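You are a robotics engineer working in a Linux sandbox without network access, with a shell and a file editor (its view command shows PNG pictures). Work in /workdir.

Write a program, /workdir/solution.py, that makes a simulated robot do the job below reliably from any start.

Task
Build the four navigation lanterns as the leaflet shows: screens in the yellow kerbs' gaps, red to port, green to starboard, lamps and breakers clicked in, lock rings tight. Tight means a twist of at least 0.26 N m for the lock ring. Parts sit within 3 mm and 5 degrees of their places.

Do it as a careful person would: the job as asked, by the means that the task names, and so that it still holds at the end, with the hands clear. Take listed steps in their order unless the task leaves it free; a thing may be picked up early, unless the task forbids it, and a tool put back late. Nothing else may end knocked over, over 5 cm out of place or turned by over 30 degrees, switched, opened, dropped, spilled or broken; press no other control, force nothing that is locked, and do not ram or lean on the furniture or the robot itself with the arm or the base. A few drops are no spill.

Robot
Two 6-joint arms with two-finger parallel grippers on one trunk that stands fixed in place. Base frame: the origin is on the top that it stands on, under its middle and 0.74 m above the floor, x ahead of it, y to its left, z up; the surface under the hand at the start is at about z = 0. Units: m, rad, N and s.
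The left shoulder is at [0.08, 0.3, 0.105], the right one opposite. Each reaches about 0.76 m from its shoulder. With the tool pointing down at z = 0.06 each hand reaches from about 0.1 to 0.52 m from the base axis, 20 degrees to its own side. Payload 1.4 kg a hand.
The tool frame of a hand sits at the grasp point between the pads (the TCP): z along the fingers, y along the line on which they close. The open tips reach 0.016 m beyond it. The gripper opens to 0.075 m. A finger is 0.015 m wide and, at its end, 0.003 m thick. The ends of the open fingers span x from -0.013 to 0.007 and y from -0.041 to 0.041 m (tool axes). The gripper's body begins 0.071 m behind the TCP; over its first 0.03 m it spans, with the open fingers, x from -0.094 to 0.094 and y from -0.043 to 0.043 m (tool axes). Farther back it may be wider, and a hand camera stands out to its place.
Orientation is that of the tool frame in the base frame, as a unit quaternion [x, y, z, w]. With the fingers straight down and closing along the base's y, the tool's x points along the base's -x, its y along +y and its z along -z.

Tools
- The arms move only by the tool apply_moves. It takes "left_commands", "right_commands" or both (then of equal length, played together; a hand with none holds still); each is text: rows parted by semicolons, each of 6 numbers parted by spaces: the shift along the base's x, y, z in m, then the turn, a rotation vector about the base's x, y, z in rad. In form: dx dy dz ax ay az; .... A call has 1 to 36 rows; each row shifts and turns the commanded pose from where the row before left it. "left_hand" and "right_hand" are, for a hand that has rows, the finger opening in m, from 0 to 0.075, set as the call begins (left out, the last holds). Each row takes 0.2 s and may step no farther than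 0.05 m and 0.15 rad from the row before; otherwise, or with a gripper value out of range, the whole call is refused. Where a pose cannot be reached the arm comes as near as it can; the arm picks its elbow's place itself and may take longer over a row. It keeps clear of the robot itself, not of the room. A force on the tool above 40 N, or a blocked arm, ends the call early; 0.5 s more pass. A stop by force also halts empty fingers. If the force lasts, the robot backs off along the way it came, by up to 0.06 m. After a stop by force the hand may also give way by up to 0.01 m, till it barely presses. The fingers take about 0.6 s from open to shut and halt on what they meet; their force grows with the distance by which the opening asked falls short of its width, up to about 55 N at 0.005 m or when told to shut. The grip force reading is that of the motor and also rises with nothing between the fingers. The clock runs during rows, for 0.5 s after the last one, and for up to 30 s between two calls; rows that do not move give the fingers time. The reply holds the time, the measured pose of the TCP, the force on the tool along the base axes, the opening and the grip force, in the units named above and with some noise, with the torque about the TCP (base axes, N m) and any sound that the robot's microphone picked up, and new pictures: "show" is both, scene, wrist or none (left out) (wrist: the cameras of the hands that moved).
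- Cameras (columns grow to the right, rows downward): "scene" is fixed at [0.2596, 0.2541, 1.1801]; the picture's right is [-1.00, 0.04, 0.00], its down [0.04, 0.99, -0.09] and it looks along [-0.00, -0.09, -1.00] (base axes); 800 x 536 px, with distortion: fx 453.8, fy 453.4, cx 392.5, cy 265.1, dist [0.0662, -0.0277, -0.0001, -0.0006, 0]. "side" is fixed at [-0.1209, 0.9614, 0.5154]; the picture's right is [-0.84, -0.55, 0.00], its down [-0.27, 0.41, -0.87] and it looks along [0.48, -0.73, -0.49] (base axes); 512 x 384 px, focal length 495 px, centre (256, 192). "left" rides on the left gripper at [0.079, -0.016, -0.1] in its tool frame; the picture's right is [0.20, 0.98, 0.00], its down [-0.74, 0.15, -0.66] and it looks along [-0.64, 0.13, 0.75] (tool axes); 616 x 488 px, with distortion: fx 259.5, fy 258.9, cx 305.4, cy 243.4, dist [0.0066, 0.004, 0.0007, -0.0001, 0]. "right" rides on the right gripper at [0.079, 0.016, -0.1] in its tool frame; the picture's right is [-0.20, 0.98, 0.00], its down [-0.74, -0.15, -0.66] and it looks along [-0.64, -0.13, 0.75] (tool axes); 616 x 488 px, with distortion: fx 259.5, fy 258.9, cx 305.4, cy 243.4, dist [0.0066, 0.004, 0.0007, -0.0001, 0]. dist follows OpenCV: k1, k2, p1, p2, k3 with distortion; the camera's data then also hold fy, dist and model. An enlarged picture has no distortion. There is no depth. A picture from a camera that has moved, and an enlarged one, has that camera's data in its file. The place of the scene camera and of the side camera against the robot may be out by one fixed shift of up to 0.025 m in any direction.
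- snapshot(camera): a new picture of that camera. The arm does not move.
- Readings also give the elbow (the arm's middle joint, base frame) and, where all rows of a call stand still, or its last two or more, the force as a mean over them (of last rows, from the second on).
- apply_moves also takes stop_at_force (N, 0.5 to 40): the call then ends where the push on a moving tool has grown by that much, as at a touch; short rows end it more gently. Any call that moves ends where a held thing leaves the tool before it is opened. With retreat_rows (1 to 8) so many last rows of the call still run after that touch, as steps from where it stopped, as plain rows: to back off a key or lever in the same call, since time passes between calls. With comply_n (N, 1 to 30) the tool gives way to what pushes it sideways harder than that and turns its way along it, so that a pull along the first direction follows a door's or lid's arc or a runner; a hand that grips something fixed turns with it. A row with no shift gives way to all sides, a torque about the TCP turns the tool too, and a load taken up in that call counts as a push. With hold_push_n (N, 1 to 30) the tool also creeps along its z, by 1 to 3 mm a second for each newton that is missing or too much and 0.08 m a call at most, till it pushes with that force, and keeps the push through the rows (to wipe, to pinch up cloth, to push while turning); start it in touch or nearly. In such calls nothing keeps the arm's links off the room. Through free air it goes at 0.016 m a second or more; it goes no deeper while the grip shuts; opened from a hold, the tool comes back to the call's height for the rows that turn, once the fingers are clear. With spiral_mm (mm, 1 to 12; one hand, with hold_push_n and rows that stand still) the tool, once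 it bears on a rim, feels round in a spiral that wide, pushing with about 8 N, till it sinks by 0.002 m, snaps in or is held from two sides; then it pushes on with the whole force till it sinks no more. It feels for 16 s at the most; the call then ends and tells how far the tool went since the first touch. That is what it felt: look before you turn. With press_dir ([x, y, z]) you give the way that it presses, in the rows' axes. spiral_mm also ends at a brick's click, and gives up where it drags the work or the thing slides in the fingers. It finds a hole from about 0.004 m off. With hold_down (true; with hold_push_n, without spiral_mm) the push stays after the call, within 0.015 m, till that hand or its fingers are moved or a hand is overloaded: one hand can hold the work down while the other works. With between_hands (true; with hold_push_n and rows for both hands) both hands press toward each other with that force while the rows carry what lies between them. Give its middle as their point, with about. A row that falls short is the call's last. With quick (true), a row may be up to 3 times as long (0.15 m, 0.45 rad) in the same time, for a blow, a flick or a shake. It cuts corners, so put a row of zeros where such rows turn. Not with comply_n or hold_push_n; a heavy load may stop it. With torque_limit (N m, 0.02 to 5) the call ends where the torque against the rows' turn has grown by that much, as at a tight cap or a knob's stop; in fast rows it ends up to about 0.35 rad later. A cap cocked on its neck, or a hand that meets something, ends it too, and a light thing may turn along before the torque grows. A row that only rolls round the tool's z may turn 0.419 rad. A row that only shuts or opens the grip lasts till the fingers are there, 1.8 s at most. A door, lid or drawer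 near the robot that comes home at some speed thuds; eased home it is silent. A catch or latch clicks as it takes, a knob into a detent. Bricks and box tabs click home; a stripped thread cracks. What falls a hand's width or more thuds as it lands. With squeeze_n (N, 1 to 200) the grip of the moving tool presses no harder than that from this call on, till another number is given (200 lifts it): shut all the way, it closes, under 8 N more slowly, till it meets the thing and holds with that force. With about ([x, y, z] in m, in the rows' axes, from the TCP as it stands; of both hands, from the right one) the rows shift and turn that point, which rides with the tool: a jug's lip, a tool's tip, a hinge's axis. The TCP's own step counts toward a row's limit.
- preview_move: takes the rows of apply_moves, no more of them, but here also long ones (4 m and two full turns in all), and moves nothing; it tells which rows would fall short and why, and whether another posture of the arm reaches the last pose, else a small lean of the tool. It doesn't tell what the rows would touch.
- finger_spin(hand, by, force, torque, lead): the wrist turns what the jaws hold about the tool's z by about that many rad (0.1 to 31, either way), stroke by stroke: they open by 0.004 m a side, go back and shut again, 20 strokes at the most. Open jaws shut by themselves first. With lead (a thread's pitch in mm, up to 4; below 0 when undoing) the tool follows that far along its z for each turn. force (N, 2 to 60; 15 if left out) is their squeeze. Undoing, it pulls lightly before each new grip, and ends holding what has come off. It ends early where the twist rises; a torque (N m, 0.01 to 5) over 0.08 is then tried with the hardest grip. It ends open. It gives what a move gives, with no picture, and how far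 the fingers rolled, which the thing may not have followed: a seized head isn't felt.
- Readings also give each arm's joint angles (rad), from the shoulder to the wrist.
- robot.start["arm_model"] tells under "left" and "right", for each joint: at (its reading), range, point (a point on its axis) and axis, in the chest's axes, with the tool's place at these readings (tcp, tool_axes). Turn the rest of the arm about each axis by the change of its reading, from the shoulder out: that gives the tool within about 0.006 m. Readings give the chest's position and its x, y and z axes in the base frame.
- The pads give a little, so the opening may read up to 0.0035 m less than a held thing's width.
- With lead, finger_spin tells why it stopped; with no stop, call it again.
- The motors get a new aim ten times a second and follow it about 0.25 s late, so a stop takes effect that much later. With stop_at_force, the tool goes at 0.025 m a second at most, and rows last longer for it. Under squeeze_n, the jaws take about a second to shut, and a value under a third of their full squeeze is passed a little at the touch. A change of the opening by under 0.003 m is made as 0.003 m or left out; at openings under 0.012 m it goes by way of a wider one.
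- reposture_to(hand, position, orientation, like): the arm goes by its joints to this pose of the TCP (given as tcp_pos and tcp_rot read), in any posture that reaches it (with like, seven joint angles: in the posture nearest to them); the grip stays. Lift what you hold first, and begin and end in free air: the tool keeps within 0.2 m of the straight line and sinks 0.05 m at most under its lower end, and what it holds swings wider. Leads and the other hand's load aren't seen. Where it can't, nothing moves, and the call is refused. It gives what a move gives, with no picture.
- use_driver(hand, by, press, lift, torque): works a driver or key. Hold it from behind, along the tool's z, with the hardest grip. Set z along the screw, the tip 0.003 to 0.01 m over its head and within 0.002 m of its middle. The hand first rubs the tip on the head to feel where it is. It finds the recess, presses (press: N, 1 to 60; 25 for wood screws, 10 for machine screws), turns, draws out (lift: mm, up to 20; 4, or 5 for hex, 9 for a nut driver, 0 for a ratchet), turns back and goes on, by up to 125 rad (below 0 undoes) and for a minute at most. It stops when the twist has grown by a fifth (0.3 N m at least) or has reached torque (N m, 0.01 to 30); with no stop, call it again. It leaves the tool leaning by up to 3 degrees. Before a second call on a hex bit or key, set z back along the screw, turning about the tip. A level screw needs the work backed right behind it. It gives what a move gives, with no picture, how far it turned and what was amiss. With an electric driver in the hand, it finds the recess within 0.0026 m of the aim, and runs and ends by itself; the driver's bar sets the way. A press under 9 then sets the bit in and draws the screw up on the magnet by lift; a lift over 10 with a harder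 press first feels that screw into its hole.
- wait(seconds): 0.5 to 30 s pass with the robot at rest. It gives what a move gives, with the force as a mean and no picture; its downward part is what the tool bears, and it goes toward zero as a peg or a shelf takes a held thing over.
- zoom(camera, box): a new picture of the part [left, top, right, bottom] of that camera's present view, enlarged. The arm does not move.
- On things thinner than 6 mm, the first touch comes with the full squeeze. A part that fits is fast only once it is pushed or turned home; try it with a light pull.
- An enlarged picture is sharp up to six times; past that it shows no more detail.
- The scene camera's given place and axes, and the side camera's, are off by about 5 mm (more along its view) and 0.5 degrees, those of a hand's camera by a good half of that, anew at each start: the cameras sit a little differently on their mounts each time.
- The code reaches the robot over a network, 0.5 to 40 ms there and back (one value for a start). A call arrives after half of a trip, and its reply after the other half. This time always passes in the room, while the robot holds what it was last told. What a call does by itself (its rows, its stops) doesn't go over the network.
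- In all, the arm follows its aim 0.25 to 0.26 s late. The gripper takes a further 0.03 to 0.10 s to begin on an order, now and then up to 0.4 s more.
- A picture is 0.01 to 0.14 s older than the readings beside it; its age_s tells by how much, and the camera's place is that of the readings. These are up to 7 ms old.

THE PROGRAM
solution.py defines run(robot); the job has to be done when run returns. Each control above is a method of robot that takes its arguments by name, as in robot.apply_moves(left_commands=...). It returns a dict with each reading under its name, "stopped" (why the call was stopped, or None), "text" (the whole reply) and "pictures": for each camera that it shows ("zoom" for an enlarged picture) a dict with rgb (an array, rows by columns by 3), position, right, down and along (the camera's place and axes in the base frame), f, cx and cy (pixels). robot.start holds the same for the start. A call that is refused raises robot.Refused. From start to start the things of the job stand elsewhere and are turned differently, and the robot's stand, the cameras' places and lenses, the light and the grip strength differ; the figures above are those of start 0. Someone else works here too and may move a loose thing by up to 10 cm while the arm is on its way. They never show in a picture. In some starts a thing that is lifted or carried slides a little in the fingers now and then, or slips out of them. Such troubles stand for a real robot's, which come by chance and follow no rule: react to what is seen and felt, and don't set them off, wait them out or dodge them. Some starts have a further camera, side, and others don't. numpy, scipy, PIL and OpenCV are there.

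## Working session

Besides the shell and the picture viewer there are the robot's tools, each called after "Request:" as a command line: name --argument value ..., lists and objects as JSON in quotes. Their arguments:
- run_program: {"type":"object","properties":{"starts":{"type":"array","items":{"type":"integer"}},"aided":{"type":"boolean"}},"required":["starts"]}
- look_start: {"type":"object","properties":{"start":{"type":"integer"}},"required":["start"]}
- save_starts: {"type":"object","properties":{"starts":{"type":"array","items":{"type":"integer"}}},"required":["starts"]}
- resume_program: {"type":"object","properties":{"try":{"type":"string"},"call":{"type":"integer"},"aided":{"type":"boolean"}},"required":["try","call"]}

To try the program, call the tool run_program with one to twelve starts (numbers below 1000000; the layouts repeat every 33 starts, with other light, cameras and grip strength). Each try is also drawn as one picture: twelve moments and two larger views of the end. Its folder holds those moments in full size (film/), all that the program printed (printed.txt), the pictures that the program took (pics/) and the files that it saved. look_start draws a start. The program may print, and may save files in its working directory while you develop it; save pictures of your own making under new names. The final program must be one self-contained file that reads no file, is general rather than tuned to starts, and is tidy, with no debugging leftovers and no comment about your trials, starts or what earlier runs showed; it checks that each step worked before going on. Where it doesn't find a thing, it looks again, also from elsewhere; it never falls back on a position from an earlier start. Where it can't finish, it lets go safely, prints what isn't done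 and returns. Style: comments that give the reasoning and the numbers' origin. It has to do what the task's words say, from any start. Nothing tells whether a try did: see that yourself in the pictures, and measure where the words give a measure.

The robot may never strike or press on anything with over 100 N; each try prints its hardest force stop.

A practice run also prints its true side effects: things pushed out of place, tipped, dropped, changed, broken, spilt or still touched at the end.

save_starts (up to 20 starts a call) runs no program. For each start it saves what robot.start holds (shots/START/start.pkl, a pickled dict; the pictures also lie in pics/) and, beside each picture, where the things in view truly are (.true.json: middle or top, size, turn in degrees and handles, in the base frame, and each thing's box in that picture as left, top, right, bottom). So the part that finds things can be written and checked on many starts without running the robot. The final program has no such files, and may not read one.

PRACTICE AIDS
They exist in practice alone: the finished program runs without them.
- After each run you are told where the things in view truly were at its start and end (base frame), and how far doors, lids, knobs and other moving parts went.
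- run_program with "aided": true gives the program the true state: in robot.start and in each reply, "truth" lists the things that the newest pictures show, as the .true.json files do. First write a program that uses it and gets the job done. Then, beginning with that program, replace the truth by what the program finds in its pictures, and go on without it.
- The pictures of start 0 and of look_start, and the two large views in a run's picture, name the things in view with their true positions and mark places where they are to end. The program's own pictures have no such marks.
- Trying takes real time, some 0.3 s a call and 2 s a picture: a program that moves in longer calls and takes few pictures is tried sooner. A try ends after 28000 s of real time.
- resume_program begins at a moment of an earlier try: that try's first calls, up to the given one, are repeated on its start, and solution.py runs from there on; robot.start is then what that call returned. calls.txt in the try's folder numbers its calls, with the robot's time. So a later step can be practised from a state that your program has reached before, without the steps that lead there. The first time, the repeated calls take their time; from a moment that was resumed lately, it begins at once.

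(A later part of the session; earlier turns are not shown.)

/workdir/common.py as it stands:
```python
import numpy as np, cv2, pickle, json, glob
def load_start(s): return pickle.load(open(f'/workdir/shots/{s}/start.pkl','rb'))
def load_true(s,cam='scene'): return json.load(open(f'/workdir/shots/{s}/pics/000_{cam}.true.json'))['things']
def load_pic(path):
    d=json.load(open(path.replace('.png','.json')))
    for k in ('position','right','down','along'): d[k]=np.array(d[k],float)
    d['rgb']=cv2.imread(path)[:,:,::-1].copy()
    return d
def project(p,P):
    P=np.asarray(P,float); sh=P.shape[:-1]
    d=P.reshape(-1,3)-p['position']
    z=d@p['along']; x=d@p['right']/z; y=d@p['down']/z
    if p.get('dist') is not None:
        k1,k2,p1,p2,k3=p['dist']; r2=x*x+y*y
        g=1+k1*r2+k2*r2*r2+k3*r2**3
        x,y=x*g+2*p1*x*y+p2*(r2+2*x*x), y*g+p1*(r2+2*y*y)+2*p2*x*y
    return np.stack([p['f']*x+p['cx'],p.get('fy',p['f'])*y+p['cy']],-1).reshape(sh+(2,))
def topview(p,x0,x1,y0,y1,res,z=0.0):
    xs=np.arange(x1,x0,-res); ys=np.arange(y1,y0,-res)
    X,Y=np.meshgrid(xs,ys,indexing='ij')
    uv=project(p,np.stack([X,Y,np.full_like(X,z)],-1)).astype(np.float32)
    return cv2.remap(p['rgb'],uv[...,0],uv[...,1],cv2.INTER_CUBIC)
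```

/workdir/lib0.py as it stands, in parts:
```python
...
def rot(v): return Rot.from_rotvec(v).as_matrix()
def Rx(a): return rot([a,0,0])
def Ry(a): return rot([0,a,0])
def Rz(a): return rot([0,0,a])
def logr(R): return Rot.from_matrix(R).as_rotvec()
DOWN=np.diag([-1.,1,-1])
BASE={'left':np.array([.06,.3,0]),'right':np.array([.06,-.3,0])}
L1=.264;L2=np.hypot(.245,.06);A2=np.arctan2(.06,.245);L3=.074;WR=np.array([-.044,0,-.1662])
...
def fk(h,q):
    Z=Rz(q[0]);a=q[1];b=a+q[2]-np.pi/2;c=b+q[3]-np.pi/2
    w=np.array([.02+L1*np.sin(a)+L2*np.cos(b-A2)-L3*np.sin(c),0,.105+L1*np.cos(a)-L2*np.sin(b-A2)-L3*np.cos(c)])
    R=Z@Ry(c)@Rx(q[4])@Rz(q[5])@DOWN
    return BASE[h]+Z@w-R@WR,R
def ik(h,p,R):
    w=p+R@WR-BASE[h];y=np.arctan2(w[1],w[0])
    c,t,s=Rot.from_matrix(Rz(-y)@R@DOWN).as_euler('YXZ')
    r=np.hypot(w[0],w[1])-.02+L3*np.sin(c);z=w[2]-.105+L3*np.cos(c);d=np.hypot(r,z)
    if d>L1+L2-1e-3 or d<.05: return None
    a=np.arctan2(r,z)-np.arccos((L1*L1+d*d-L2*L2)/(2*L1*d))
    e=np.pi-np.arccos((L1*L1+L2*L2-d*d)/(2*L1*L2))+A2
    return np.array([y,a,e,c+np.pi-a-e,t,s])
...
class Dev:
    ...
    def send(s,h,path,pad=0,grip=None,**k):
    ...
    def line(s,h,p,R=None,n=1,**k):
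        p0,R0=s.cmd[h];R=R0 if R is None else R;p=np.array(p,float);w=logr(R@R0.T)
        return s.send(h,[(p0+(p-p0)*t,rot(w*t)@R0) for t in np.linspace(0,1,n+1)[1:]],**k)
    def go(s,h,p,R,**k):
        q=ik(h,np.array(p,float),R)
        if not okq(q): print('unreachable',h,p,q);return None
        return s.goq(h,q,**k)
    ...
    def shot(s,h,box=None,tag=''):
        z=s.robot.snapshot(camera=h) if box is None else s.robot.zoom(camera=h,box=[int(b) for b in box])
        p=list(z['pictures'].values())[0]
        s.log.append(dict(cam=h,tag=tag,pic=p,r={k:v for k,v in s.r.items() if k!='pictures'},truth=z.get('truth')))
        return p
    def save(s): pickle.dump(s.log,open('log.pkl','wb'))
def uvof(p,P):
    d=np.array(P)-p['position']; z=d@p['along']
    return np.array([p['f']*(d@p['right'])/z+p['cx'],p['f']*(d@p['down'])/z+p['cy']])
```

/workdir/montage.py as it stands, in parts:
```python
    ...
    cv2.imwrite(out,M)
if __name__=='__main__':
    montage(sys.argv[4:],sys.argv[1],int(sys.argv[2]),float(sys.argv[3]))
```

View /workdir/tmp/a.png

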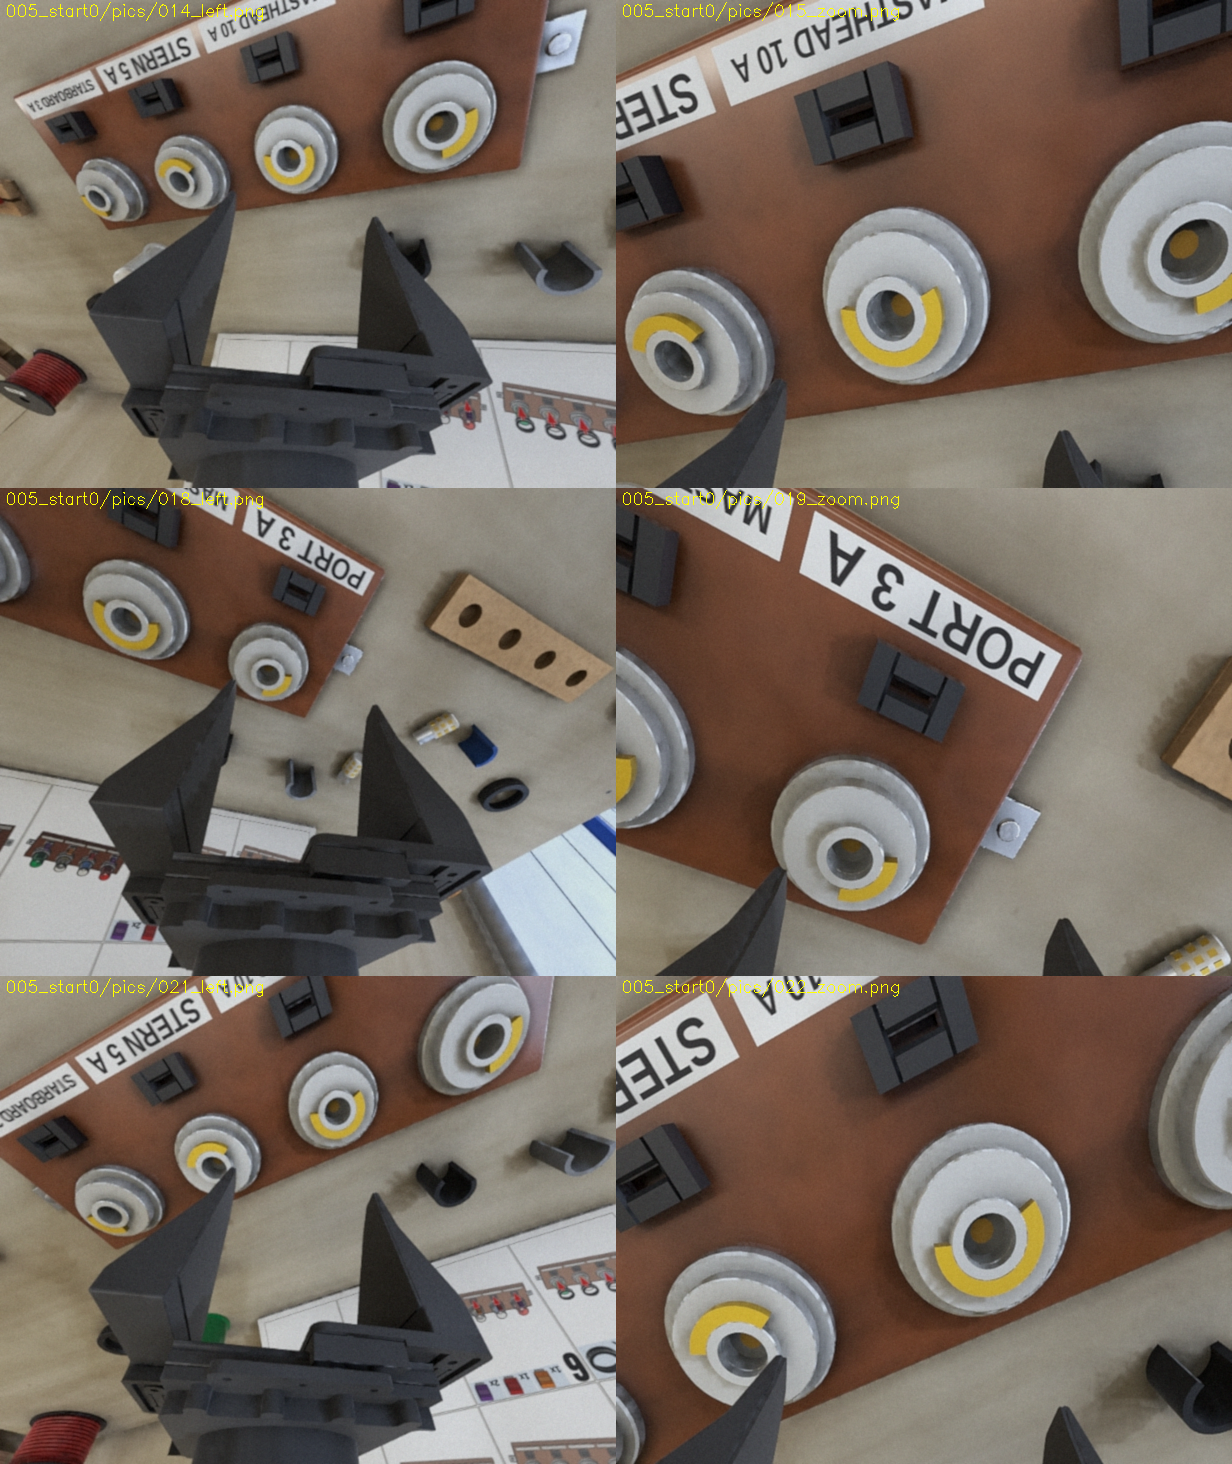

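```bash
cd /workdir; cat >> common.py <<'E'
from scipy.spatial.transform import Rotation as Rot
from scipy.optimize import least_squares
def moved(p,x):
    R=Rot.from_rotvec(x[3:6]).as_matrix();q=dict(p)
    q['position']=p['position']+x[:3]
    for k in('right','down','along'):q[k]=R@p[k]
    return q
def hull_pts(t):
    c=np.array(t['centre']);a=np.linspace(0,2*np.pi,48)
    if 'lens' in t['name']: return np.vstack([c+np.c_[r*np.cos(a),r*np.sin(a),0*a+z] for r,z in((.024,-.025),(.021,.025))])
    if 'ring' in t['name']: return np.vstack([c+np.c_[r*np.cos(a),r*np.sin(a),0*a+z] for r,z in((.029,-.007),(.029,.007))])
def true_scene(s):
    p=load_start(s)['pictures']['scene'];T=[t for t in load_true(s) if 'box' in t]
    def res(x):
        q=moved(p,x);o=[]
        for t in T:
            b=t['box'];u=np.array([(b[0]+b[2])/2,(b[1]+b[3])/2]);h=hull_pts(t)
            if h is None: v=project(q,t['centre'])
            else: w=project(q,h);v=(w.min(0)+w.max(0))/2
            o+=list((u-v)*(1 if h is not None else .5))
        return np.r_[o,x[:3]/.03,x[3:]/.02]
    r=least_squares(res,np.zeros(6),loss='soft_l1',f_scale=.4,x_scale=.01);return r.x,np.median(np.abs(r.fun))
E
python3 - <<'E'
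from common import *
np.set_printoptions(precision=2,suppress=True,linewidth=170)
X=[]
for s in range(33):
    x,e=true_scene(s);X.append(np.r_[x[:3]*1000,np.degrees(x[3:])])
    if s<8:print(s,X[-1],round(e,2))
print(np.mean(X,0),np.std(X,0))
L=pickle.load(open('runs/005_start0/log.pkl','rb'))
x,_=true_scene(0)
p=moved(L[1]['pic'],x)
ims=[]
for z in (0.02,0.04):
    t=topview(p,0.24,0.40,0.02,0.24,0.0002,z)[:,:,::-1].copy()
    for k in range(0,1100,50): cv2.line(t,(k,0),(k,8 if k%250 else 16),(0,255,255),1)
    for k in range(0,800,50): cv2.line(t,(0,k),(8 if k%250 else 16,k),(0,255,255),1)
    ims.append(t)
cv2.imwrite('tmp/a.png',ims[0])
E
```

```text
0 [  0.23 -10.19 -19.76   0.1   -0.03  -0.11] 0.18
1 [  0.31  -7.01 -20.23  -0.13   0.01  -0.39] 0.15
2 [ -2.95   4.75 -13.52   0.03  -0.35  -0.57] 0.26
3 [ -3.74  -8.35 -27.89  -0.17   0.25  -0.15] 0.19
4 [ -1.13  -1.44 -12.42  -0.11  -0.09  -0.27] 0.19
5 [ -8.21   7.76 -22.31   0.05  -0.06  -0.31] 0.26
6 [  2.04   2.59 -11.39  -1.04   0.14  -0.16] 0.13
7 [ -5.49   5.44 -10.01  -0.13   0.01   0.06] 0.17
[ -1.39   0.24 -15.98  -0.05   0.    -0.02] [4.67 5.9  5.34 0.25 0.21 0.31]
```

View /workdir/tmp/a.png

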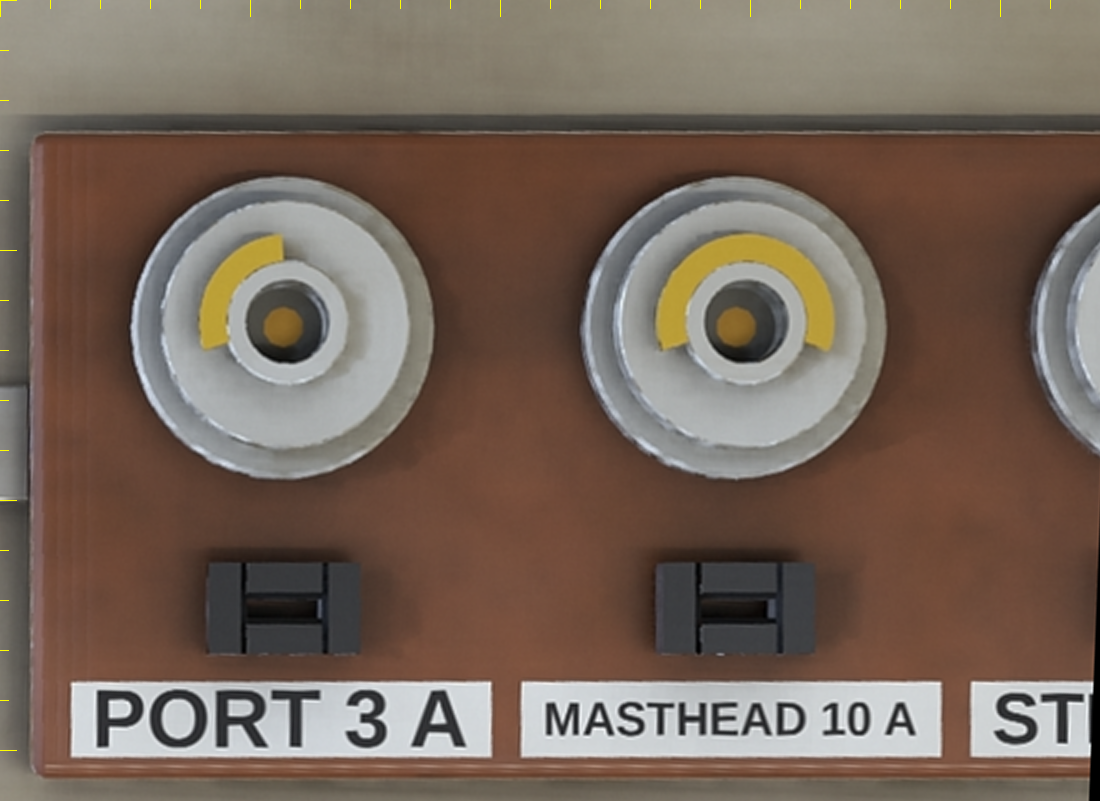

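```bash
cd /workdir; cat > barfit.py <<'E'
# dev: bundle adjustment of the bar's geometry over many views
from common import *
from scipy.sparse import lil_matrix
np.set_printoptions(precision=2,suppress=True,linewidth=170)
G0=dict(zb=18,lx0=-86.2,lx1=-70.8,ly=42,rf=30,zf=26,rn=24.7,zn=36,rc=12,zc=41,rb=8,rk=17.6,zk=40,hx=-56.5,hw=9,hl=15,zh=32,bx0=-90,bx1=39,by=185,sw=2.2,sl=7.5,k0=0,k1=107,k2=107,k3=62)
YS=[135,45,-45,-135]
def kerbs(g): return [(g['k0'],g['k1']),(-g['k2'],g['k2']),(180-g['k3'],180+g['k3']),(-g['k1'],-g['k0'])]
def seg(a,b,n):
    t=(np.arange(n)+.5)[:,None]/n*.9+.05;a=np.array(a,float);b=np.array(b,float)
    return a+(b-a)*t,np.tile((b-a)/np.linalg.norm(b-a),(n,1))
def arc(c,r,a0,a1,n):
    a=np.radians(a0+(a1-a0)*(np.arange(n)+.5)/n);s=np.sign(a1-a0)
    return np.array(c)+np.c_[r*np.cos(a),r*np.sin(a),0*a],s*np.c_[-np.sin(a),np.cos(a),0*a]
def rect(x0,x1,y0,y1,z,st):
    c=[(x0,y0,z),(x1,y0,z),(x1,y1,z),(x0,y1,z)]
    return [seg(c[i],c[(i+1)%4],st[i%2]) for i in range(4)]
LUM=np.array([1,1,1])/3**.5;BLU=np.array([0,.6,.8]);YEL=np.array([.45,.35,-.82]);RED=np.array([.9,-.1,-.4])
def edges(g):
    E=[]  # (class, colour dir inside-minus-outside (inside is to the left of tangent seen from above), which: 0 all, 1 far only, -1 near only)
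    for k,y in enumerate(YS):
        for e in rect(g['lx0'],g['lx1'],y-g['ly'],y+g['ly'],g['zb'],(4,16)): E.append(('label',BLU,0,e))
        E.append(('footb',BLU,-1,arc((0,y,g['zb']),g['rf'],0,360,48)))
        E.append(('foott',BLU,1,arc((0,y,g['zf']),g['rf'],0,360,48)))
        E.append(('neckt',LUM,0,arc((0,y,g['zn']),g['rn'],0,360,40)))
        E.append(('bore',-LUM,0,arc((0,y,g['zc']),g['rb'],0,360,20)))
        a0,a1=kerbs(g)[k]
        E.append(('kerbt',YEL,1,arc((0,y,g['zk']),g['rk'],a0,a1,16)))
        E.append(('kerbb',YEL,-1,arc((0,y,g['zn']),g['rk'],a0,a1,16)))
        E.append(('collar',-YEL,0,arc((0,y,g['zc']),g['rc'],a0,a1,12)))
        for a,rr in ((a0,(g['rc']+1,g['rk'])),(a1,(g['rk'],g['rc']+1))):
            u=np.array([np.cos(np.radians(a)),np.sin(np.radians(a)),0])
            E.append(('kerbe',YEL,1,seg([0,y,g['zk']]+u*rr[0],[0,y,g['zk']]+u*rr[1],3)))
        for e in rect(g['hx']-g['hw'],g['hx']+g['hw'],y-g['hl'],y+g['hl'],g['zh'],(5,8)): E.append(('holdt',-RED,1,e))
        for e in rect(g['hx']-g['hw'],g['hx']+g['hw'],y-g['hl'],y+g['hl'],g['zb'],(5,8)): E.append(('holdb',-RED,-1,e))
        for e in rect(g['hx']-g['sw'],g['hx']+g['sw'],y-g['sl'],y+g['sl'],g['zh'],(2,6)): E.append(('slot',-LUM,0,e))
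    for e in rect(g['bx0'],g['bx1'],-g['by'],g['by'],g['zb'],(20,50)): E.append(('board',np.array([0,-.8,-.6]),1,e))
    return E
def flat(E):
    n=[len(e[3][0]) for e in E]
    return np.repeat([e[0] for e in E],n),np.repeat([e[1] for e in E],n,0),np.repeat([e[2] for e in E],n),np.vstack([e[3][0] for e in E]),np.vstack([e[3][1] for e in E])
def inside(g,P):
    y=(P[...,1]+180)%90-45;ok=np.abs(P[...,1])<180;r=np.hypot(P[...,0],y);z=P[...,2];m=.4
    return ok&((r<g['rf']-m)&(z<g['zf']-m)|(r<g['rn']-m)&(z<g['zn']-m)|(r<g['rc']-m)&(r>g['rb']+m)&(z<g['zc']-m)|(np.abs(P[...,0]-g['hx'])<g['hw']-m)&(np.abs(y)<g['hl']-m)&(z<g['zh']-m))
def gripmask(L,h):
    I=np.array([l['pic']['rgb'].max(2) for l in L if l['cam']==h and l['pic']['f']<270])
    return cv2.dilate((np.percentile(I,85,axis=0)<105).astype(np.uint8),np.ones((9,9)))
def measure(p,g,org,R,mask,full,search=False):
    cl,col,wh,P,T=flat(edges(g));C=(p['position']-org)*1000;V=C-P;V/=np.linalg.norm(V,axis=1)[:,None]
    out=np.c_[T[:,1],-T[:,0],0*T[:,0]];face=(out*V).sum(1)
    ok=(wh*face<=-.03)|(wh==0)
    ok&=~inside(g,P[:,None]+V[:,None]*np.linspace(1,40,20)[None,:,None]).any(1)
    Pw=P/1000+org;ok&=(Pw-p['position'])@p['along']>.03
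    u=project(p,Pw);t=project(p,Pw+T*1e-4)-u;t/=np.linalg.norm(t,axis=1)[:,None];n=np.c_[t[:,1],-t[:,0]]
    H,W=p['rgb'].shape[:2];ok&=(u[:,0]>3)&(u[:,0]<W-4)&(u[:,1]>3)&(u[:,1]<H-4)
    if mask is not None:
        f=np.clip(project(full,Pw).round().astype(int),0,[615,487]);ok&=mask[f[:,1],f[:,0]]==0
    i=np.nonzero(ok)[0];u=u[i];n=n[i];col=col[i]
    if search:
        im=cv2.GaussianBlur(p['rgb'].astype(np.float32),(0,0),3);gx=cv2.Sobel(im,-1,1,0)/8;gy=cv2.Sobel(im,-1,0,1)/8
        best=(-1e9,0,0)
        for dx in range(-44,45,2):
            for dy in range(-44,45,2):
                x=np.clip(u[:,0]+dx,0,W-1).astype(int);y=np.clip(u[:,1]+dy,0,H-1).astype(int)
                s=np.clip(((gx[y,x]*n[:,:1]+gy[y,x]*n[:,1:])*col).sum(1),-5,5).sum()
                best=max(best,(s,dx,dy))
        return best
    s=np.arange(-R-1,R+1.01,.5);im=cv2.GaussianBlur(p['rgb'].astype(np.float32),(0,0),1.0)
    q=(u[:,None]+n[:,None]*s[None,:,None]).astype(np.float32)
    pr=(cv2.remap(im,q[...,0],q[...,1],cv2.INTER_LINEAR,borderMode=cv2.BORDER_REPLICATE)*col[:,None]).sum(2)
    gr=(pr[:,2:]-pr[:,:-2]);k=np.clip(gr.argmax(1),1,gr.shape[1]-2);a=np.arange(len(i))
    g0,g1,g2=gr[a,k-1],gr[a,k],gr[a,k+1];off=s[k+1]+.25*(g0-g2)/np.minimum(g0-2*g1+g2,-1e-6)
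    good=(g1>3)&(g1>=g0)&(g1>=g2)
    return i[good],(u+n*off[:,None])[good],n[good]
def fitpose(p,g,org,mask,full,Rs):
    P=flat(edges(g))[3]/1000+org;x=np.zeros(6)
    for R in Rs:
        i,u,n=measure(moved(p,x),g,org,R,mask,moved(full,x))
        f=lambda x:np.r_[((project(moved(p,x),P[i])-u)*n).sum(1),x[:3]/.01,x[3:]/.05]
        r=least_squares(f,x,loss='cauchy',f_scale=max(R/5,.4),x_scale=[.01]*3+[.05]*3);x=r.x
    return x,np.median(np.abs(r.fun[:-6])),len(i)
def locate(p,g,org,mask):
    s,dx,dy=measure(p,g,org,0,mask,p,True)
    w=(p['right']*dy-p['down']*dx)/p['f']*.8
    q=moved(p,np.r_[0,0,0,w]);x,e,n=fitpose(q,g,org,mask,q,[14,12,9,6,4,3,2])
    return moved(q,x),e,n
def draw(p,g,org,mask,full):
    im=cv2.resize(p['rgb'][:,:,::-1],None,fx=2,fy=2,interpolation=cv2.INTER_CUBIC);i,u,n=measure(p,g,org,3,mask,full)
    P=flat(edges(g))[3]/1000+org
    for a in project(p,P[i]): cv2.circle(im,tuple(np.round(a*2+.5).astype(int)),1,(0,255,0),-1)
    return im
if __name__=='__main__':
    L=pickle.load(open('runs/005_start0/log.pkl','rb'));org=np.array([.3344,.0484,0]);M={h:gripmask(L,h) for h in('left','right')}
    out=[]
    for k,l in enumerate(L):
        if l['cam']=='scene' or l['pic']['f']>270: continue
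        p=l['pic'];q,e,n=locate(p,G0,org,M[l['cam']])
        A=lambda p:np.array([p['right'],p['down'],p['along']]).T
        print(k,l['cam'],round(e,2),n,(q['position']-p['position'])*1000,np.degrees(Rot.from_matrix(A(q)@A(p).T).as_rotvec()))
        out.append((k,{a:b for a,b in q.items() if a!='rgb'},e,n))
        if k==9: cv2.imwrite('tmp/a.png',draw(q,G0,org,M[l['cam']],q))
    pickle.dump(out,open('tmp/poses.pkl','wb'))
E
time python3 barfit.py | awk 'NR%2==1'
```

```text
9 left 0.42 745 [10.7   8.11  8.96] [0.77 3.73 0.03]
13 left 0.42 686 [12.23  9.79  9.94] [1.8  4.08 0.24]
17 left 0.38 787 [11.3   9.61  6.76] [ 1.73  4.03 -0.5 ]
21 left 0.3 543 [6.76 6.31 8.01] [ 1.17  3.74 -0.09]
25 left 0.46 558 [11.19 11.8   6.22] [ 2.18  3.26 -0.29]
29 left 0.42 248 [ 6.57 -4.61  3.86] [-0.11  3.12 -0.28]
33 left 0.4 670 [6.88 7.92 7.93] [ 0.83  3.55 -0.29]
37 left 0.42 426 [10.53  5.16 -0.11] [ 1.53  3.67 -0.29]
41 left 0.39 635 [4.56 5.75 8.37] [ 0.15  3.99 -0.67]
45 left 0.39 577 [4.9  4.12 8.85] [ 0.49  3.02 -0.07]
49 left 0.36 503 [1.79 7.63 1.51] [ 2.06  2.75 -0.4 ]
53 left 0.28 319 [4.41 3.46 3.88] [-0.33  3.61 -0.39]
57 left 0.34 609 [9.95 6.68 2.32] [ 2.14  3.97 -0.5 ]
61 left 0.4 509 [11.62  7.27  1.11] [ 2.04  3.86 -0.09]
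65 left 0.36 426 [6.3  5.29 8.63] [ 0.24  3.57 -0.17]
69 right 0.33 187 [-4.79 -2.08  0.9 ] [ 0.26 -1.91 -0.83]
73 right 0.38 616 [-4.9   1.98 -0.49] [ 0.75 -0.46 -0.77]
77 right 0.45 408 [-4.23  0.03 -1.37] [ 0.49 -2.   -0.89]
81 right 0.38 593 [-4.43  1.57 -4.06] [ 0.59 -1.88 -0.75]
85 right 0.4 419 [-5.69 -2.36  0.72] [ 0.36 -1.41 -0.7 ]
89 right 0.43 547 [-3.68  1.89 -4.11] [ 0.46 -2.16 -0.99]
93 right 0.37 563 [-4.88  3.78 -3.29] [ 0.61 -0.92 -0.75]
97 right 0.39 541 [-3.24  0.32 -4.  ] [ 0.36 -2.33 -0.95]
101 right 0.36 574 [-1.78  2.15 -2.11] [ 0.93 -0.86 -0.63]
105 right 0.25 415 [-2.98  1.02 -0.46] [ 0.77 -1.44 -0.89]
109 right 0.37 640 [-4.82  1.72 -2.07] [ 0.88 -0.39 -1.1 ]
113 right 0.41 511 [-3.93  1.32 -2.02] [ 0.98 -1.22 -0.99]
117 right 0.41 178 [-4.42  0.34  1.15] [ 0.17 -1.33 -0.42]
121 right 0.35 628 [-2.49  1.61 -3.66] [ 0.53 -1.93 -0.89]
125 right 0.27 414 [-5.53  3.38 -3.97] [ 1.25 -1.98 -0.82]/workdir/barfit.py:56: RuntimeWarning: invalid value encountered in cast
  f=np.clip(project(full,Pw).round().astype(int),0,[615,487]);ok&=mask[f[:,1],f[:,0]]==0

real	0m14.280s
user	0m14.068s
sys	0m0.318s
```

```bash
cd /workdir; cat > ba.py <<'E'
from barfit import *
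import warnings;warnings.simplefilter('ignore')
L=pickle.load(open('runs/005_start0/log.pkl','rb'));org=np.array([.3344,.0484,0]);M={h:gripmask(L,h) for h in('left','right')}
PO=pickle.load(open('tmp/poses.pkl','rb'))
HALF=-.5
views=[]
for k,q,e,n in PO:
    geo={a:q[a] for a in('position','right','down','along')}
    ps=[dict(L[j]['pic'],**geo) for j in(k,k+1)]
    for p in ps: p['cx']+=HALF;p['cy']+=HALF
    views.append([k,ps,np.zeros(6)])
g=dict(G0);names=[n for n in g if n not in('zb',)]
for it in range(5):
    obs=[]
    for k,ps,x in views:
        obs.append([measure(moved(p,x),g,org,(3 if j==0 else 5) if it<3 else 2.5,M[L[k]['cam']],moved(ps[0],x)) for j,p in enumerate(ps)])
    for sub in range(4):
        P0=flat(edges(g))[3];dP=[(flat(edges(dict(g,**{n:g[n]+.01})))[3]-P0)/.01 for n in names];cl=flat(edges(g))[0]
        S=np.eye(len(names))*1e-3;b=np.zeros(len(names));keep=[];RR=[];CC=[];ZZ=[]
        for (k,ps,x),ob in zip(views,obs):
            f=lambda x,P:np.concatenate([((project(moved(p,x),P[i]/1000+org)-u)*n).sum(1) for p,(i,u,n) in zip(ps,ob)])
            r=f(x,P0);Jx=np.array([(f(x+1e-5*e,P0)-r)/1e-5 for e in np.eye(6)]).T;Jg=np.array([(f(x,P0+d*.01)-r)/.01 for d in dP]).T
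            w=1/(1+(r/.5)**2);A=np.linalg.inv(Jx.T*w@Jx);B=Jx.T*w@Jg;bx=Jx.T*w@r
            S+=Jg.T*w@Jg-B.T@A@B;b+=Jg.T*w@r-B.T@A@bx;keep.append((A,B,bx));RR.append(r);CC.append(np.concatenate([cl[o[0]] for o in ob]));ZZ.append(np.concatenate([0*o[0]+j for j,o in enumerate(ob)]))
        dg=-np.linalg.solve(S,b)
        for n,d in zip(names,dg): g[n]+=d
        for v,(A,B,bx) in zip(views,keep): v[2]=v[2]-A@(bx+B@dg)
    r=np.concatenate(RR);c=np.concatenate(CC);z=np.concatenate(ZZ);print(np.median(np.abs(r)))
print({k:round(float(v),2) for k,v in g.items()})
for n in np.unique(c): print(n,[( (m:=(c==n)&(z==j)).sum().item(),round(float(np.median(r[m])),2),np.percentile(np.abs(r[m]),[50,90]).round(2).tolist()) for j in(0,1)])
pickle.dump((g,[(k,{a:b for a,b in moved(ps[0],x).items() if a!='rgb'}) for k,ps,x in views]),open('tmp/ba.pkl','wb'))
k,ps,x=views[0];cv2.imwrite('tmp/a.png',draw(moved(ps[1],x),g,org,M['left'],moved(ps[0],x)))
E
time python3 ba.py; sed 's/^HALF=-.5/HALF=0/; s/^pickle.dump.*//; s/^k,ps,x=views.0.*//' ba.py > tmp/ba0.py; PYTHONPATH=. python3 tmp/ba0.py | sed -n 5p
```

```text
0.2541215131171767
0.2550262353230436
0.2586083370009664
0.2463430480358961
0.2461040722702189
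{'zb': 18.0, 'lx0': -85.53, 'lx1': -70.36, 'ly': 42.07, 'rf': 29.88, 'zf': 25.6, 'rn': 24.45, 'zn': 35.69, 'rc': 11.93, 'zc': 41.04, 'rb': 8.23, 'rk': 16.93, 'zk': 41.41, 'hx': -55.96, 'hw': 9.04, 'hl': 15.08, 'zh': 29.83, 'bx0': -88.79, 'bx1': 38.64, 'by': 183.53, 'sw': 3.12, 'sl': 8.6, 'k0': 4.11, 'k1': 108.16, 'k2': 108.06, 'k3': 63.1}
board [(3182, -0.04, [0.41, 1.33]), (1778, -0.1, [0.49, 1.71])]
bore [(3181, -0.16, [0.2, 0.46]), (1923, 0.09, [0.2, 0.48])]
collar [(1978, -0.05, [0.16, 0.42]), (1167, 0.04, [0.15, 0.39])]
footb [(1886, -0.52, [0.53, 2.33]), (1768, 0.01, [0.21, 0.96])]
foott [(2661, 0.11, [0.29, 0.8]), (1996, 0.04, [0.28, 0.92])]
holdb [(1361, 0.15, [0.27, 1.28]), (662, 0.07, [0.22, 0.93])]
holdt [(1896, -0.04, [0.19, 0.67]), (1043, -0.09, [0.19, 0.61])]
kerbb [(935, -0.65, [0.65, 1.51]), (673, -0.13, [0.32, 1.01])]
kerbe [(359, -0.05, [0.17, 0.41]), (272, -0.03, [0.22, 0.49])]
kerbt [(1529, 0.02, [0.22, 0.53]), (740, 0.2, [0.28, 0.83])]
label [(5176, 0.08, [0.15, 0.48]), (2666, -0.04, [0.15, 0.38])]
neckt [(6063, 0.02, [0.28, 0.88]), (3683, 0.01, [0.36, 1.41])]
slot [(2221, -0.11, [0.23, 0.81]), (1319, 0.04, [0.18, 0.61])]
real	0m10.269s
user	0m10.240s
sys	0m0.224s
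Traceback (most recent call last):
  File "/workdir/tmp/ba0.py", line 1, in <module>
    from barfit import *
  File "/workdir/barfit.py", line 2, in <module>
    from common import *
  File "/workdir/common.py", line 1, in <module>
    import numpy as np, cv2, pickle, json, glob
ModuleNotFoundError: No module named 'cv2'
```

View /workdir/tmp/a.png

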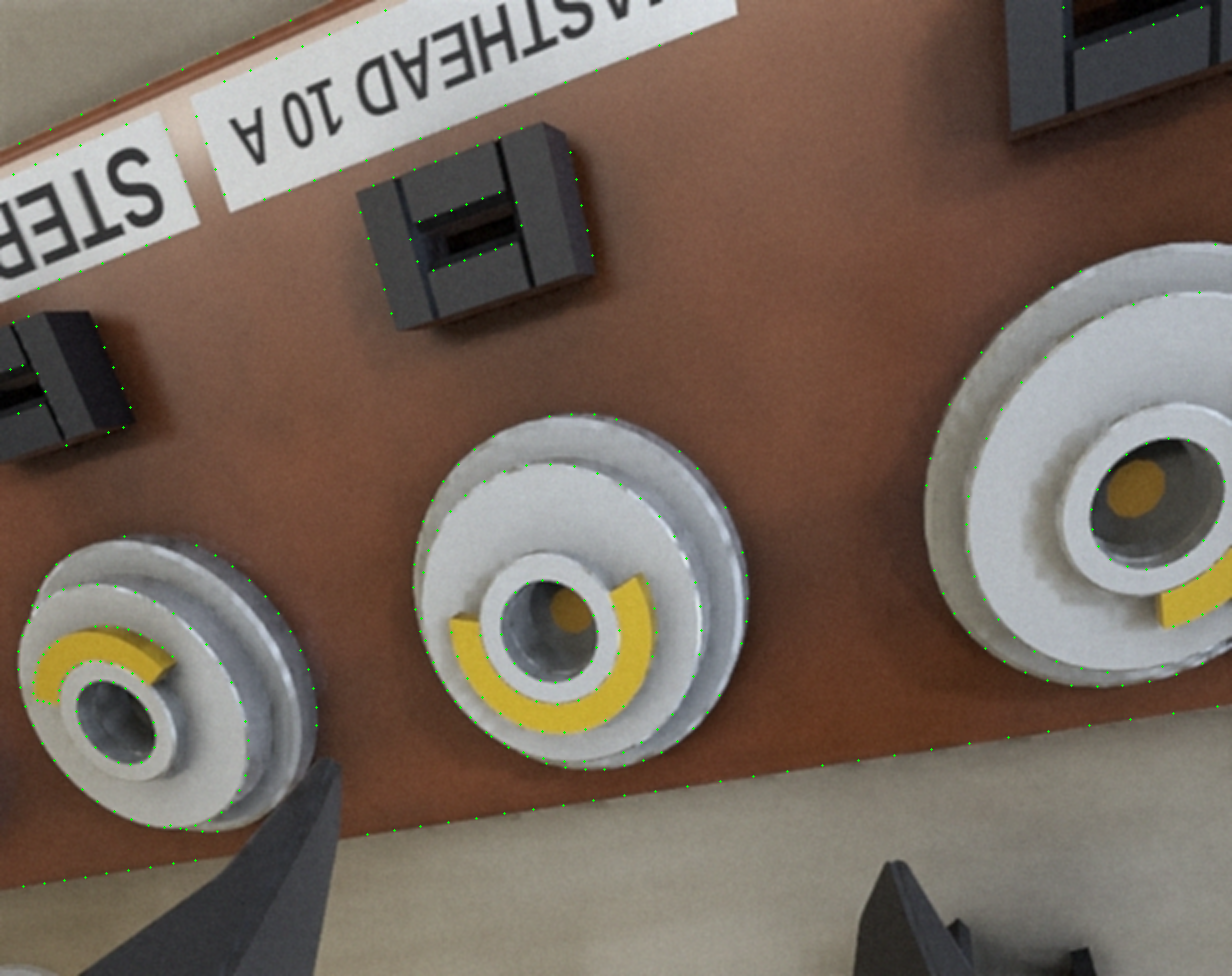

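```bash
cd /workdir; cp tmp/ba0.py ba0.py; python3 ba0.py | sed -n 5,6p; rm ba0.py; cat > errm.py <<'E'
from common import *
from lib0 import *
np.set_printoptions(precision=2,suppress=True,linewidth=190)
L=pickle.load(open('runs/005_start0/log.pkl','rb'));g,V=pickle.load(open('tmp/ba.pkl','rb'))
A=lambda p:Rot.from_matrix(np.array([p['right'],p['down'],p['along']]).T).as_matrix()
def frames(h,q):
    Z=Rz(q[0]);a=q[1];b=a+q[2]-np.pi/2;c=b+q[3]-np.pi/2
    P=[np.zeros(3),np.array([.02,0,.105])];P.append(P[1]+L1*np.array([np.sin(a),0,np.cos(a)]));P.append(P[2]+L2*np.array([np.cos(b-A2),0,-np.sin(b-A2)]));P.append(P[3]-L3*np.array([np.sin(c),0,np.cos(c)]));P.append(P[4])
    Ax=[[0,0,1],[0,1,0],[0,1,0],[0,1,0],Ry(c)[:,0],(Ry(c)@Rx(q[4]))[:,2]]
    return BASE[h]+np.array(P)@Z.T,np.array(Ax)@Z.T
def grav(h,q):
    P,Ax=frames(h,q);p,R=fk(h,q)
    ms=[(2,(P[1]+P[2])/2,1.2),(3,(P[2]+P[3])/2,1.0),(4,(P[3]+P[4])/2,.45),(5,P[4],.4),(6,p+R@[-.03,0,-.09],.6)]
    return np.array([sum(np.cross(c-P[j],[0,0,-9.81*m])@Ax[j] for n,c,m in ms if n>j) for j in range(6)])
for h in BASE:
    D=[(L[k],q) for k,q in V if L[k]['cam']==h]
    mounts=[]
    for l,q in D:
        p=np.array(l['r'][h+'_tcp_pos']);R=Rot.from_quat(l['r'][h+'_tcp_rot']).as_matrix()
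        mounts.append(np.r_[R.T@(l['pic']['position']-p),logr(R.T@A(l['pic']))])
    m=np.mean(mounts,0);print(h,'mount',m*1000,np.std(mounts,0)*1000);cp=m[:3];cR=rot(m[3:]);print((cR.T*1000))
    Q=[]
    for l,q in D:
        R=A(l['pic'])@cR.T;Q.append(ik(h,l['pic']['position']-R@cp,R))
    Q=np.array(Q);G=np.array([grav(h,q) for q in Q])
    def res(x,mode):
        o=[]
        for (l,t),q,gq in zip(D,Q,G):
            p,R=fk(h,q+x[:6]+(x[18:24]*gq if mode else 0))
            pc=p+R@(cp+x[6:9]);Rc=R@rot(x[9:12])@cR
            W=rot(x[15:18]);pc=W@(pc-BASE[h])+BASE[h]+x[12:15];Rc=W@Rc
            o.append(np.r_[(t['position']+.13*t['along']-pc-.13*Rc[:,2])*1000,np.degrees(logr(A(t)@Rc.T))*2])
        return np.r_[np.ravel(o),x[:6]/.1,x[6:9]/.01,x[9:12]/.02,x[12:15]/.01,x[15:18]/[.002,.002,.01],x[18:24]/.1]
    for mode in (0,1):
        r=least_squares(res,np.zeros(24),args=(mode,),loss='soft_l1',x_scale=.01);x=r.x;e=r.fun[:len(D)*6].reshape(-1,6)
        print('off',np.degrees(x[:6]),'cam',x[6:9]*1000,np.degrees(x[9:12]),'base',x[12:15]*1000,np.degrees(x[15:18]),'flex',np.degrees(x[18:]),'\n rms',e.std(0)/[1,1,1,2,2,2])
    print(e[:15]/[1,1,1,2,2,2])
E
python3 errm.py
```

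```text
0.27501066514710293
{'zb': 18.0, 'lx0': -85.52, 'lx1': -70.36, 'ly': 42.06, 'rf': 29.87, 'zf': 25.65, 'rn': 24.46, 'zn': 35.68, 'rc': 11.93, 'zc': 41.04, 'rb': 8.24, 'rk': 16.92, 'zk': 41.43, 'hx': -55.96, 'hw': 9.04, 'hl': 15.08, 'zh': 29.83, 'bx0': -88.74, 'bx1': 38.64, 'by': 183.56, 'sw': 3.12, 'sl': 8.6, 'k0': 4.23, 'k1': 108.14, 'k2': 108.11, 'k3': 63.11}
left mount [  78.71  -16.53 -100.11 -598.57 -488.02 1304.88] [0.37 0.26 0.14 1.26 1.22 0.88]
[[ 201.82  979.42    0.16]
 [-739.16  152.42 -656.06]
 [-642.59  132.28  754.71]]
off [ 0.45 -0.27  0.12  4.18 -1.09 -0.69] cam [ 1.58  0.72 -6.71] [ 0.33 -0.15  0.  ] base [18.48  0.17 -8.91] [ 0.42 -0.4   0.  ] flex [0. 0. 0. 0. 0. 0.] 
 rms [0.47 0.78 0.46 0.2  0.15 0.16]
off [ 0.46 -1.18 -1.84  4.79 -0.84 -0.69] cam [ 1.61  0.69 -3.54] [ 0.4  -0.04  0.  ] base [18.84 -1.43 -8.88] [ 0.15 -0.29  0.01] flex [0.   0.09 0.33 1.1  1.4  1.09] 
 rms [0.42 0.66 0.37 0.14 0.12 0.16]
[[ 0.4   0.65  0.2  -0.13 -0.14  0.16]
 [-0.16 -0.06  0.08 -0.24  0.07 -0.07]
 [-0.32  1.14  0.89  0.12 -0.13  0.4 ]
 [-0.76 -0.19 -0.84  0.35 -0.37 -0.01]
 [-0.52 -0.5   0.19  0.   -0.2  -0.21]
 [-0.16 -0.95 -0.35 -0.01 -0.11 -0.08]
 [-0.24 -0.2   0.06  0.13  0.01 -0.09]
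 [ 0.42  0.66  0.4  -0.04 -0.07  0.09]
 [ 0.66  1.02 -0.32  0.07 -0.24  0.12]
 [-0.44 -0.61 -0.37  0.04  0.03 -0.05]
 [ 0.19 -0.26  0.41 -0.28  0.08 -0.09]
 [ 0.56  1.27  0.22 -0.07 -0.02  0.23]
 [-0.01 -0.45  0.23 -0.14 -0.01 -0.1 ]
 [-0.03  0.82 -0.28  0.16 -0.2   0.11]
 [-0.21 -0.54 -0.39  0.14 -0.14 -0.08]]
right mount [  78.66   16.08  -99.9  -514.52 -632.37 1691.28] [0.48 0.3  0.15 1.71 1.33 0.93]
[[-204.15  978.94   -0.3 ]
 [-738.6  -154.23 -656.27]
 [-642.49 -133.76  754.53]]
off [-0.05  0.34  0.44 -1.74  0.35 -0.79] cam [-1.49 -2.27 -1.15] [ 0.14 -0.26  0.09] base [-4.01 -3.06 -2.24] [-0.21 -0.82 -0.01] flex [0. 0. 0. 0. 0. 0.] 
 rms [0.59 0.7  0.36 0.21 0.13 0.16]
off [ 0.03 -1.08  0.35 -1.13  0.18 -0.85] cam [-1.64 -2.26  0.99] [ 0.11 -0.22  0.09] base [-2.63 -1.59 -4.04] [-0.15 -0.67 -0.01] flex [0.   0.09 0.   0.8  0.77 2.19] 
 rms [0.52 0.58 0.4  0.14 0.11 0.15]
[[ 0.18 -0.78  0.36  0.27  0.09 -0.05]
 [ 0.43 -0.57  0.03 -0.12 -0.18 -0.15]
 [-0.84  0.35 -0.62 -0.06  0.08 -0.04]
 [-0.22  1.02 -0.15 -0.11 -0.25  0.26]
 [ 0.17  0.47  0.43  0.1  -0.1   0.2 ]
 [ 0.45 -0.52 -0.49  0.01  0.02 -0.29]
 [-0.51 -0.01  0.06 -0.12 -0.13  0.15]
 [ 1.19 -0.74  0.36  0.06 -0.18 -0.06]
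 [-0.24  0.21 -0.01 -0.03  0.03  0.08]
 [ 0.09 -1.12 -0.51 -0.21 -0.18 -0.19]
 [-0.25  0.45  0.32  0.08 -0.19  0.08]
 [ 0.27 -0.39 -0.8  -0.08  0.02 -0.29]
 [-0.91  0.37 -0.08 -0.15 -0.09  0.1 ]
 [-0.52  0.38 -0.21 -0.24 -0.16  0.12]
 [ 0.42 -0.02  0.44  0.3  -0.19  0.01]]
```

```bash
cd /workdir; python3 - <<'E'
s=open('errm.py').read()
s=s.replace("    def res(x,mode):","    S=np.sign(np.diff(np.vstack([[1.2 if h=='left' else -1.2,-.2,1.3,1.3,0,0],Q]),axis=0))\n    def res(x,mode):")
s=s.replace("for (l,t),q,gq in zip(D,Q,G):","for (l,t),q,gq,sg in zip(D,Q,G,S):").replace("(x[18:24]*gq if mode else 0)","(x[18:24]*gq if mode else 0)+x[24:]*sg").replace("np.zeros(24)","np.zeros(30)").replace("x[18:24]/.1]","x[18:24]/.1,x[24:]/.1]").replace("for mode in (0,1)","for mode in (1,)").replace("print(e[:15]/[1,1,1,2,2,2])","print(G.mean(0),G.std(0))")
exec(s)
E
```

```text
left mount [  78.71  -16.53 -100.11 -598.57 -488.02 1304.88] [0.37 0.26 0.14 1.26 1.22 0.88]
[[ 201.82  979.42    0.16]
 [-739.16  152.42 -656.06]
 [-642.59  132.28  754.71]]
off [ 0.38 -0.67 -2.46  4.52 -0.85 -0.61] cam [ 1.56  0.69 -3.91] [ 0.38 -0.02 -0.  ] base [17.68 -0.26 -7.86] [ 0.14 -0.28  0.01] flex [-0.    0.07  0.43  0.81  1.51  0.54 -0.14 -0.02 -0.01 -0.03 -0.   -0.05] 
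 rms [0.32 0.28 0.35 0.16 0.1  0.09]
[ 0.    6.73  4.81  0.01  0.02 -0.  ] [0.   1.69 0.13 0.14 0.09 0.01]
right mount [  78.66   16.08  -99.9  -514.52 -632.37 1691.28] [0.48 0.3  0.15 1.71 1.33 0.93]
[[-204.15  978.94   -0.3 ]
 [-738.6  -154.23 -656.27]
 [-642.49 -133.76  754.53]]
off [ 0.01 -0.71  0.16 -1.38  0.18 -0.86] cam [-1.75 -2.35  0.39] [ 0.11 -0.2   0.09] base [-3.55 -2.45 -3.11] [-0.16 -0.64 -0.01] flex [ 0.    0.08  0.04  0.62  0.76  0.76 -0.12 -0.02  0.   -0.   -0.04 -0.05] 
 rms [0.27 0.28 0.36 0.14 0.11 0.07]
[ 0.    7.95  4.85  0.05  0.03 -0.  ] [0.   1.5  0.16 0.17 0.08 0.01]
```

```bash
cd /workdir; cat > exp.py <<'E'
def run(robot):
    d=Dev(robot)
    sc=robot.start['pictures']['scene']
    h='left'
    d.go(h,[.4,.3,.25],Ry(-.8)@DOWN)
    for roll in (np.pi/2,0):
        R=Ry(-np.pi/2)@Rz(roll)@DOWN
        d.go(h,[.5,.33,.33],R,pad=2)
        u,v=uvof(sc,[.38,.33,.33]);d.shot('scene',[u-105,v-70,u+105,v+70])
    for w in (.075,.05,.03,.015,0.0):
        d.send(h,[],pad=4,grip=w);print(d.r['left_gripper_width'],d.r['left_finger_force']);d.shot(h,[200,150,420,324],'tips')
    d.shot('scene',[u-105,v-70,u+105,v+70])
    d.go(h,[.4,.3,.2],Ry(-.6)@DOWN,grip=.075)
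    for h,P in (('left',(.436,.162,.018)),('left',(.336,.421,.018)),('left',(.34,.369,.009)),('left',(.395,.541,.007)),('left',(.452,.262,.018)),('right',(.426,-.107,.025)),('right',(.317,-.268,.022)),('right',(.535,-.146,.025))):
        P=np.array(P);n=0
        for yaw,tilt in ((0,.5),(1.3,.3),(-1.3,.3)):
            v=P-BASE[h];R=Rz(np.arctan2(v[1],v[0])+yaw)@Ry(-tilt)@DOWN
            p=P-R@[-.01,0,.05];p[2]=max(p[2],.085)
            if d.go(h,p,R,pad=1) is None: continue
            f=d.shot(h);u,v=uvof(f,P);w=62
            d.shot(h,[max(0,u-w*1.26),max(0,v-w),u+w*1.26,v+w],'part')
        d.line(h,d.cmd[h][0]+[0,0,.02])
    d.save()
E
cat lib0.py exp.py > solution.py
```

```text
(no output)
```

Request:
run_program --starts '[0]'

```text
start 0: the program ran to its end; ended at 135 s after 91 calls; force stops 0; side effects: none; picture: runs/006_start0/film.png
truly, at the start (base frame, m): wide light screen middle [0.436, 0.162, 0.018], turned -22.0 degrees; red lantern lens middle [0.078, -0.13, 0.025], turned -29.0 degrees; narrow light screen middle [0.336, 0.421, 0.018], turned 101.0 degrees; clear lantern lens middle [0.168, -0.327, 0.025], turned -142.0 degrees; medium light screen middle [0.452, 0.262, 0.018], turned -5.0 degrees; clear lantern lens middle [0.426, -0.107, 0.025], turned 179.0 degrees; wide light screen middle [0.536, 0.557, 0.018], turned -36.0 degrees; green lantern lens middle [0.535, -0.146, 0.025], turned -108.0 degrees; lantern lamp middle [0.424, 0.316, 0.009], turned -1.0 degrees; lock ring middle [0.148, 0.157, 0.007], turned -25.0 degrees; three amp blade breaker middle [0.291, -0.354, 0.022], turned -107.0 degrees; lantern lamp middle [0.517, 0.427, 0.009], turned -28.0 degrees; lock ring middle [0.224, 0.564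, 0.007], turned 78.0 degrees; ten amp blade breaker middle [0.317, -0.268, 0.022], turned -107.0 degrees; lantern lamp middle [0.34, 0.369, 0.009], turned -29.0 degrees; lock ring middle [0.395, 0.541, 0.007], turned 125.0 degrees
truly, at the end (base frame, m): wide light screen middle [0.436, 0.162, 0.018], turned -22.0 degrees; red lantern lens middle [0.078, -0.13, 0.025], turned -29.0 degrees; narrow light screen middle [0.336, 0.421, 0.018], turned 101.0 degrees; clear lantern lens middle [0.168, -0.327, 0.025], turned -142.0 degrees; medium light screen middle [0.452, 0.262, 0.018], turned -5.0 degrees; clear lantern lens middle [0.426, -0.107, 0.025], turned 179.0 degrees; wide light screen middle [0.536, 0.557, 0.018], turned -36.0 degrees; green lantern lens middle [0.535, -0.146, 0.025], turned -108.0 degrees; lantern lamp middle [0.424, 0.316, 0.009], turned -1.0 degrees; lock ring middle [0.148, 0.157, 0.007], turned -25.0 degrees; three amp blade breaker middle [0.291, -0.354, 0.022], turned -107.0 degrees; lantern lamp middle [0.517, 0.427, 0.009], turned -28.0 degrees; lock ring middle [0.224, 0.564, 0.007], turned 78.0 degrees; ten amp blade breaker middle [0.317, -0.268, 0.022], turned -107.0 degrees; lantern lamp middle [0.34, 0.369, 0.009], turned -29.0 degrees; lock ring middle [0.395, 0.541, 0.007], turned 125.0 degrees
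0.0749 0.1
0.0499 0.1
0.0301 0.2
0.015 0.0
0.0 42.4
unreachable right [ 0.536  -0.1703  0.085 ] None
unreachable right [ 0.5216 -0.1257  0.085 ] None
```

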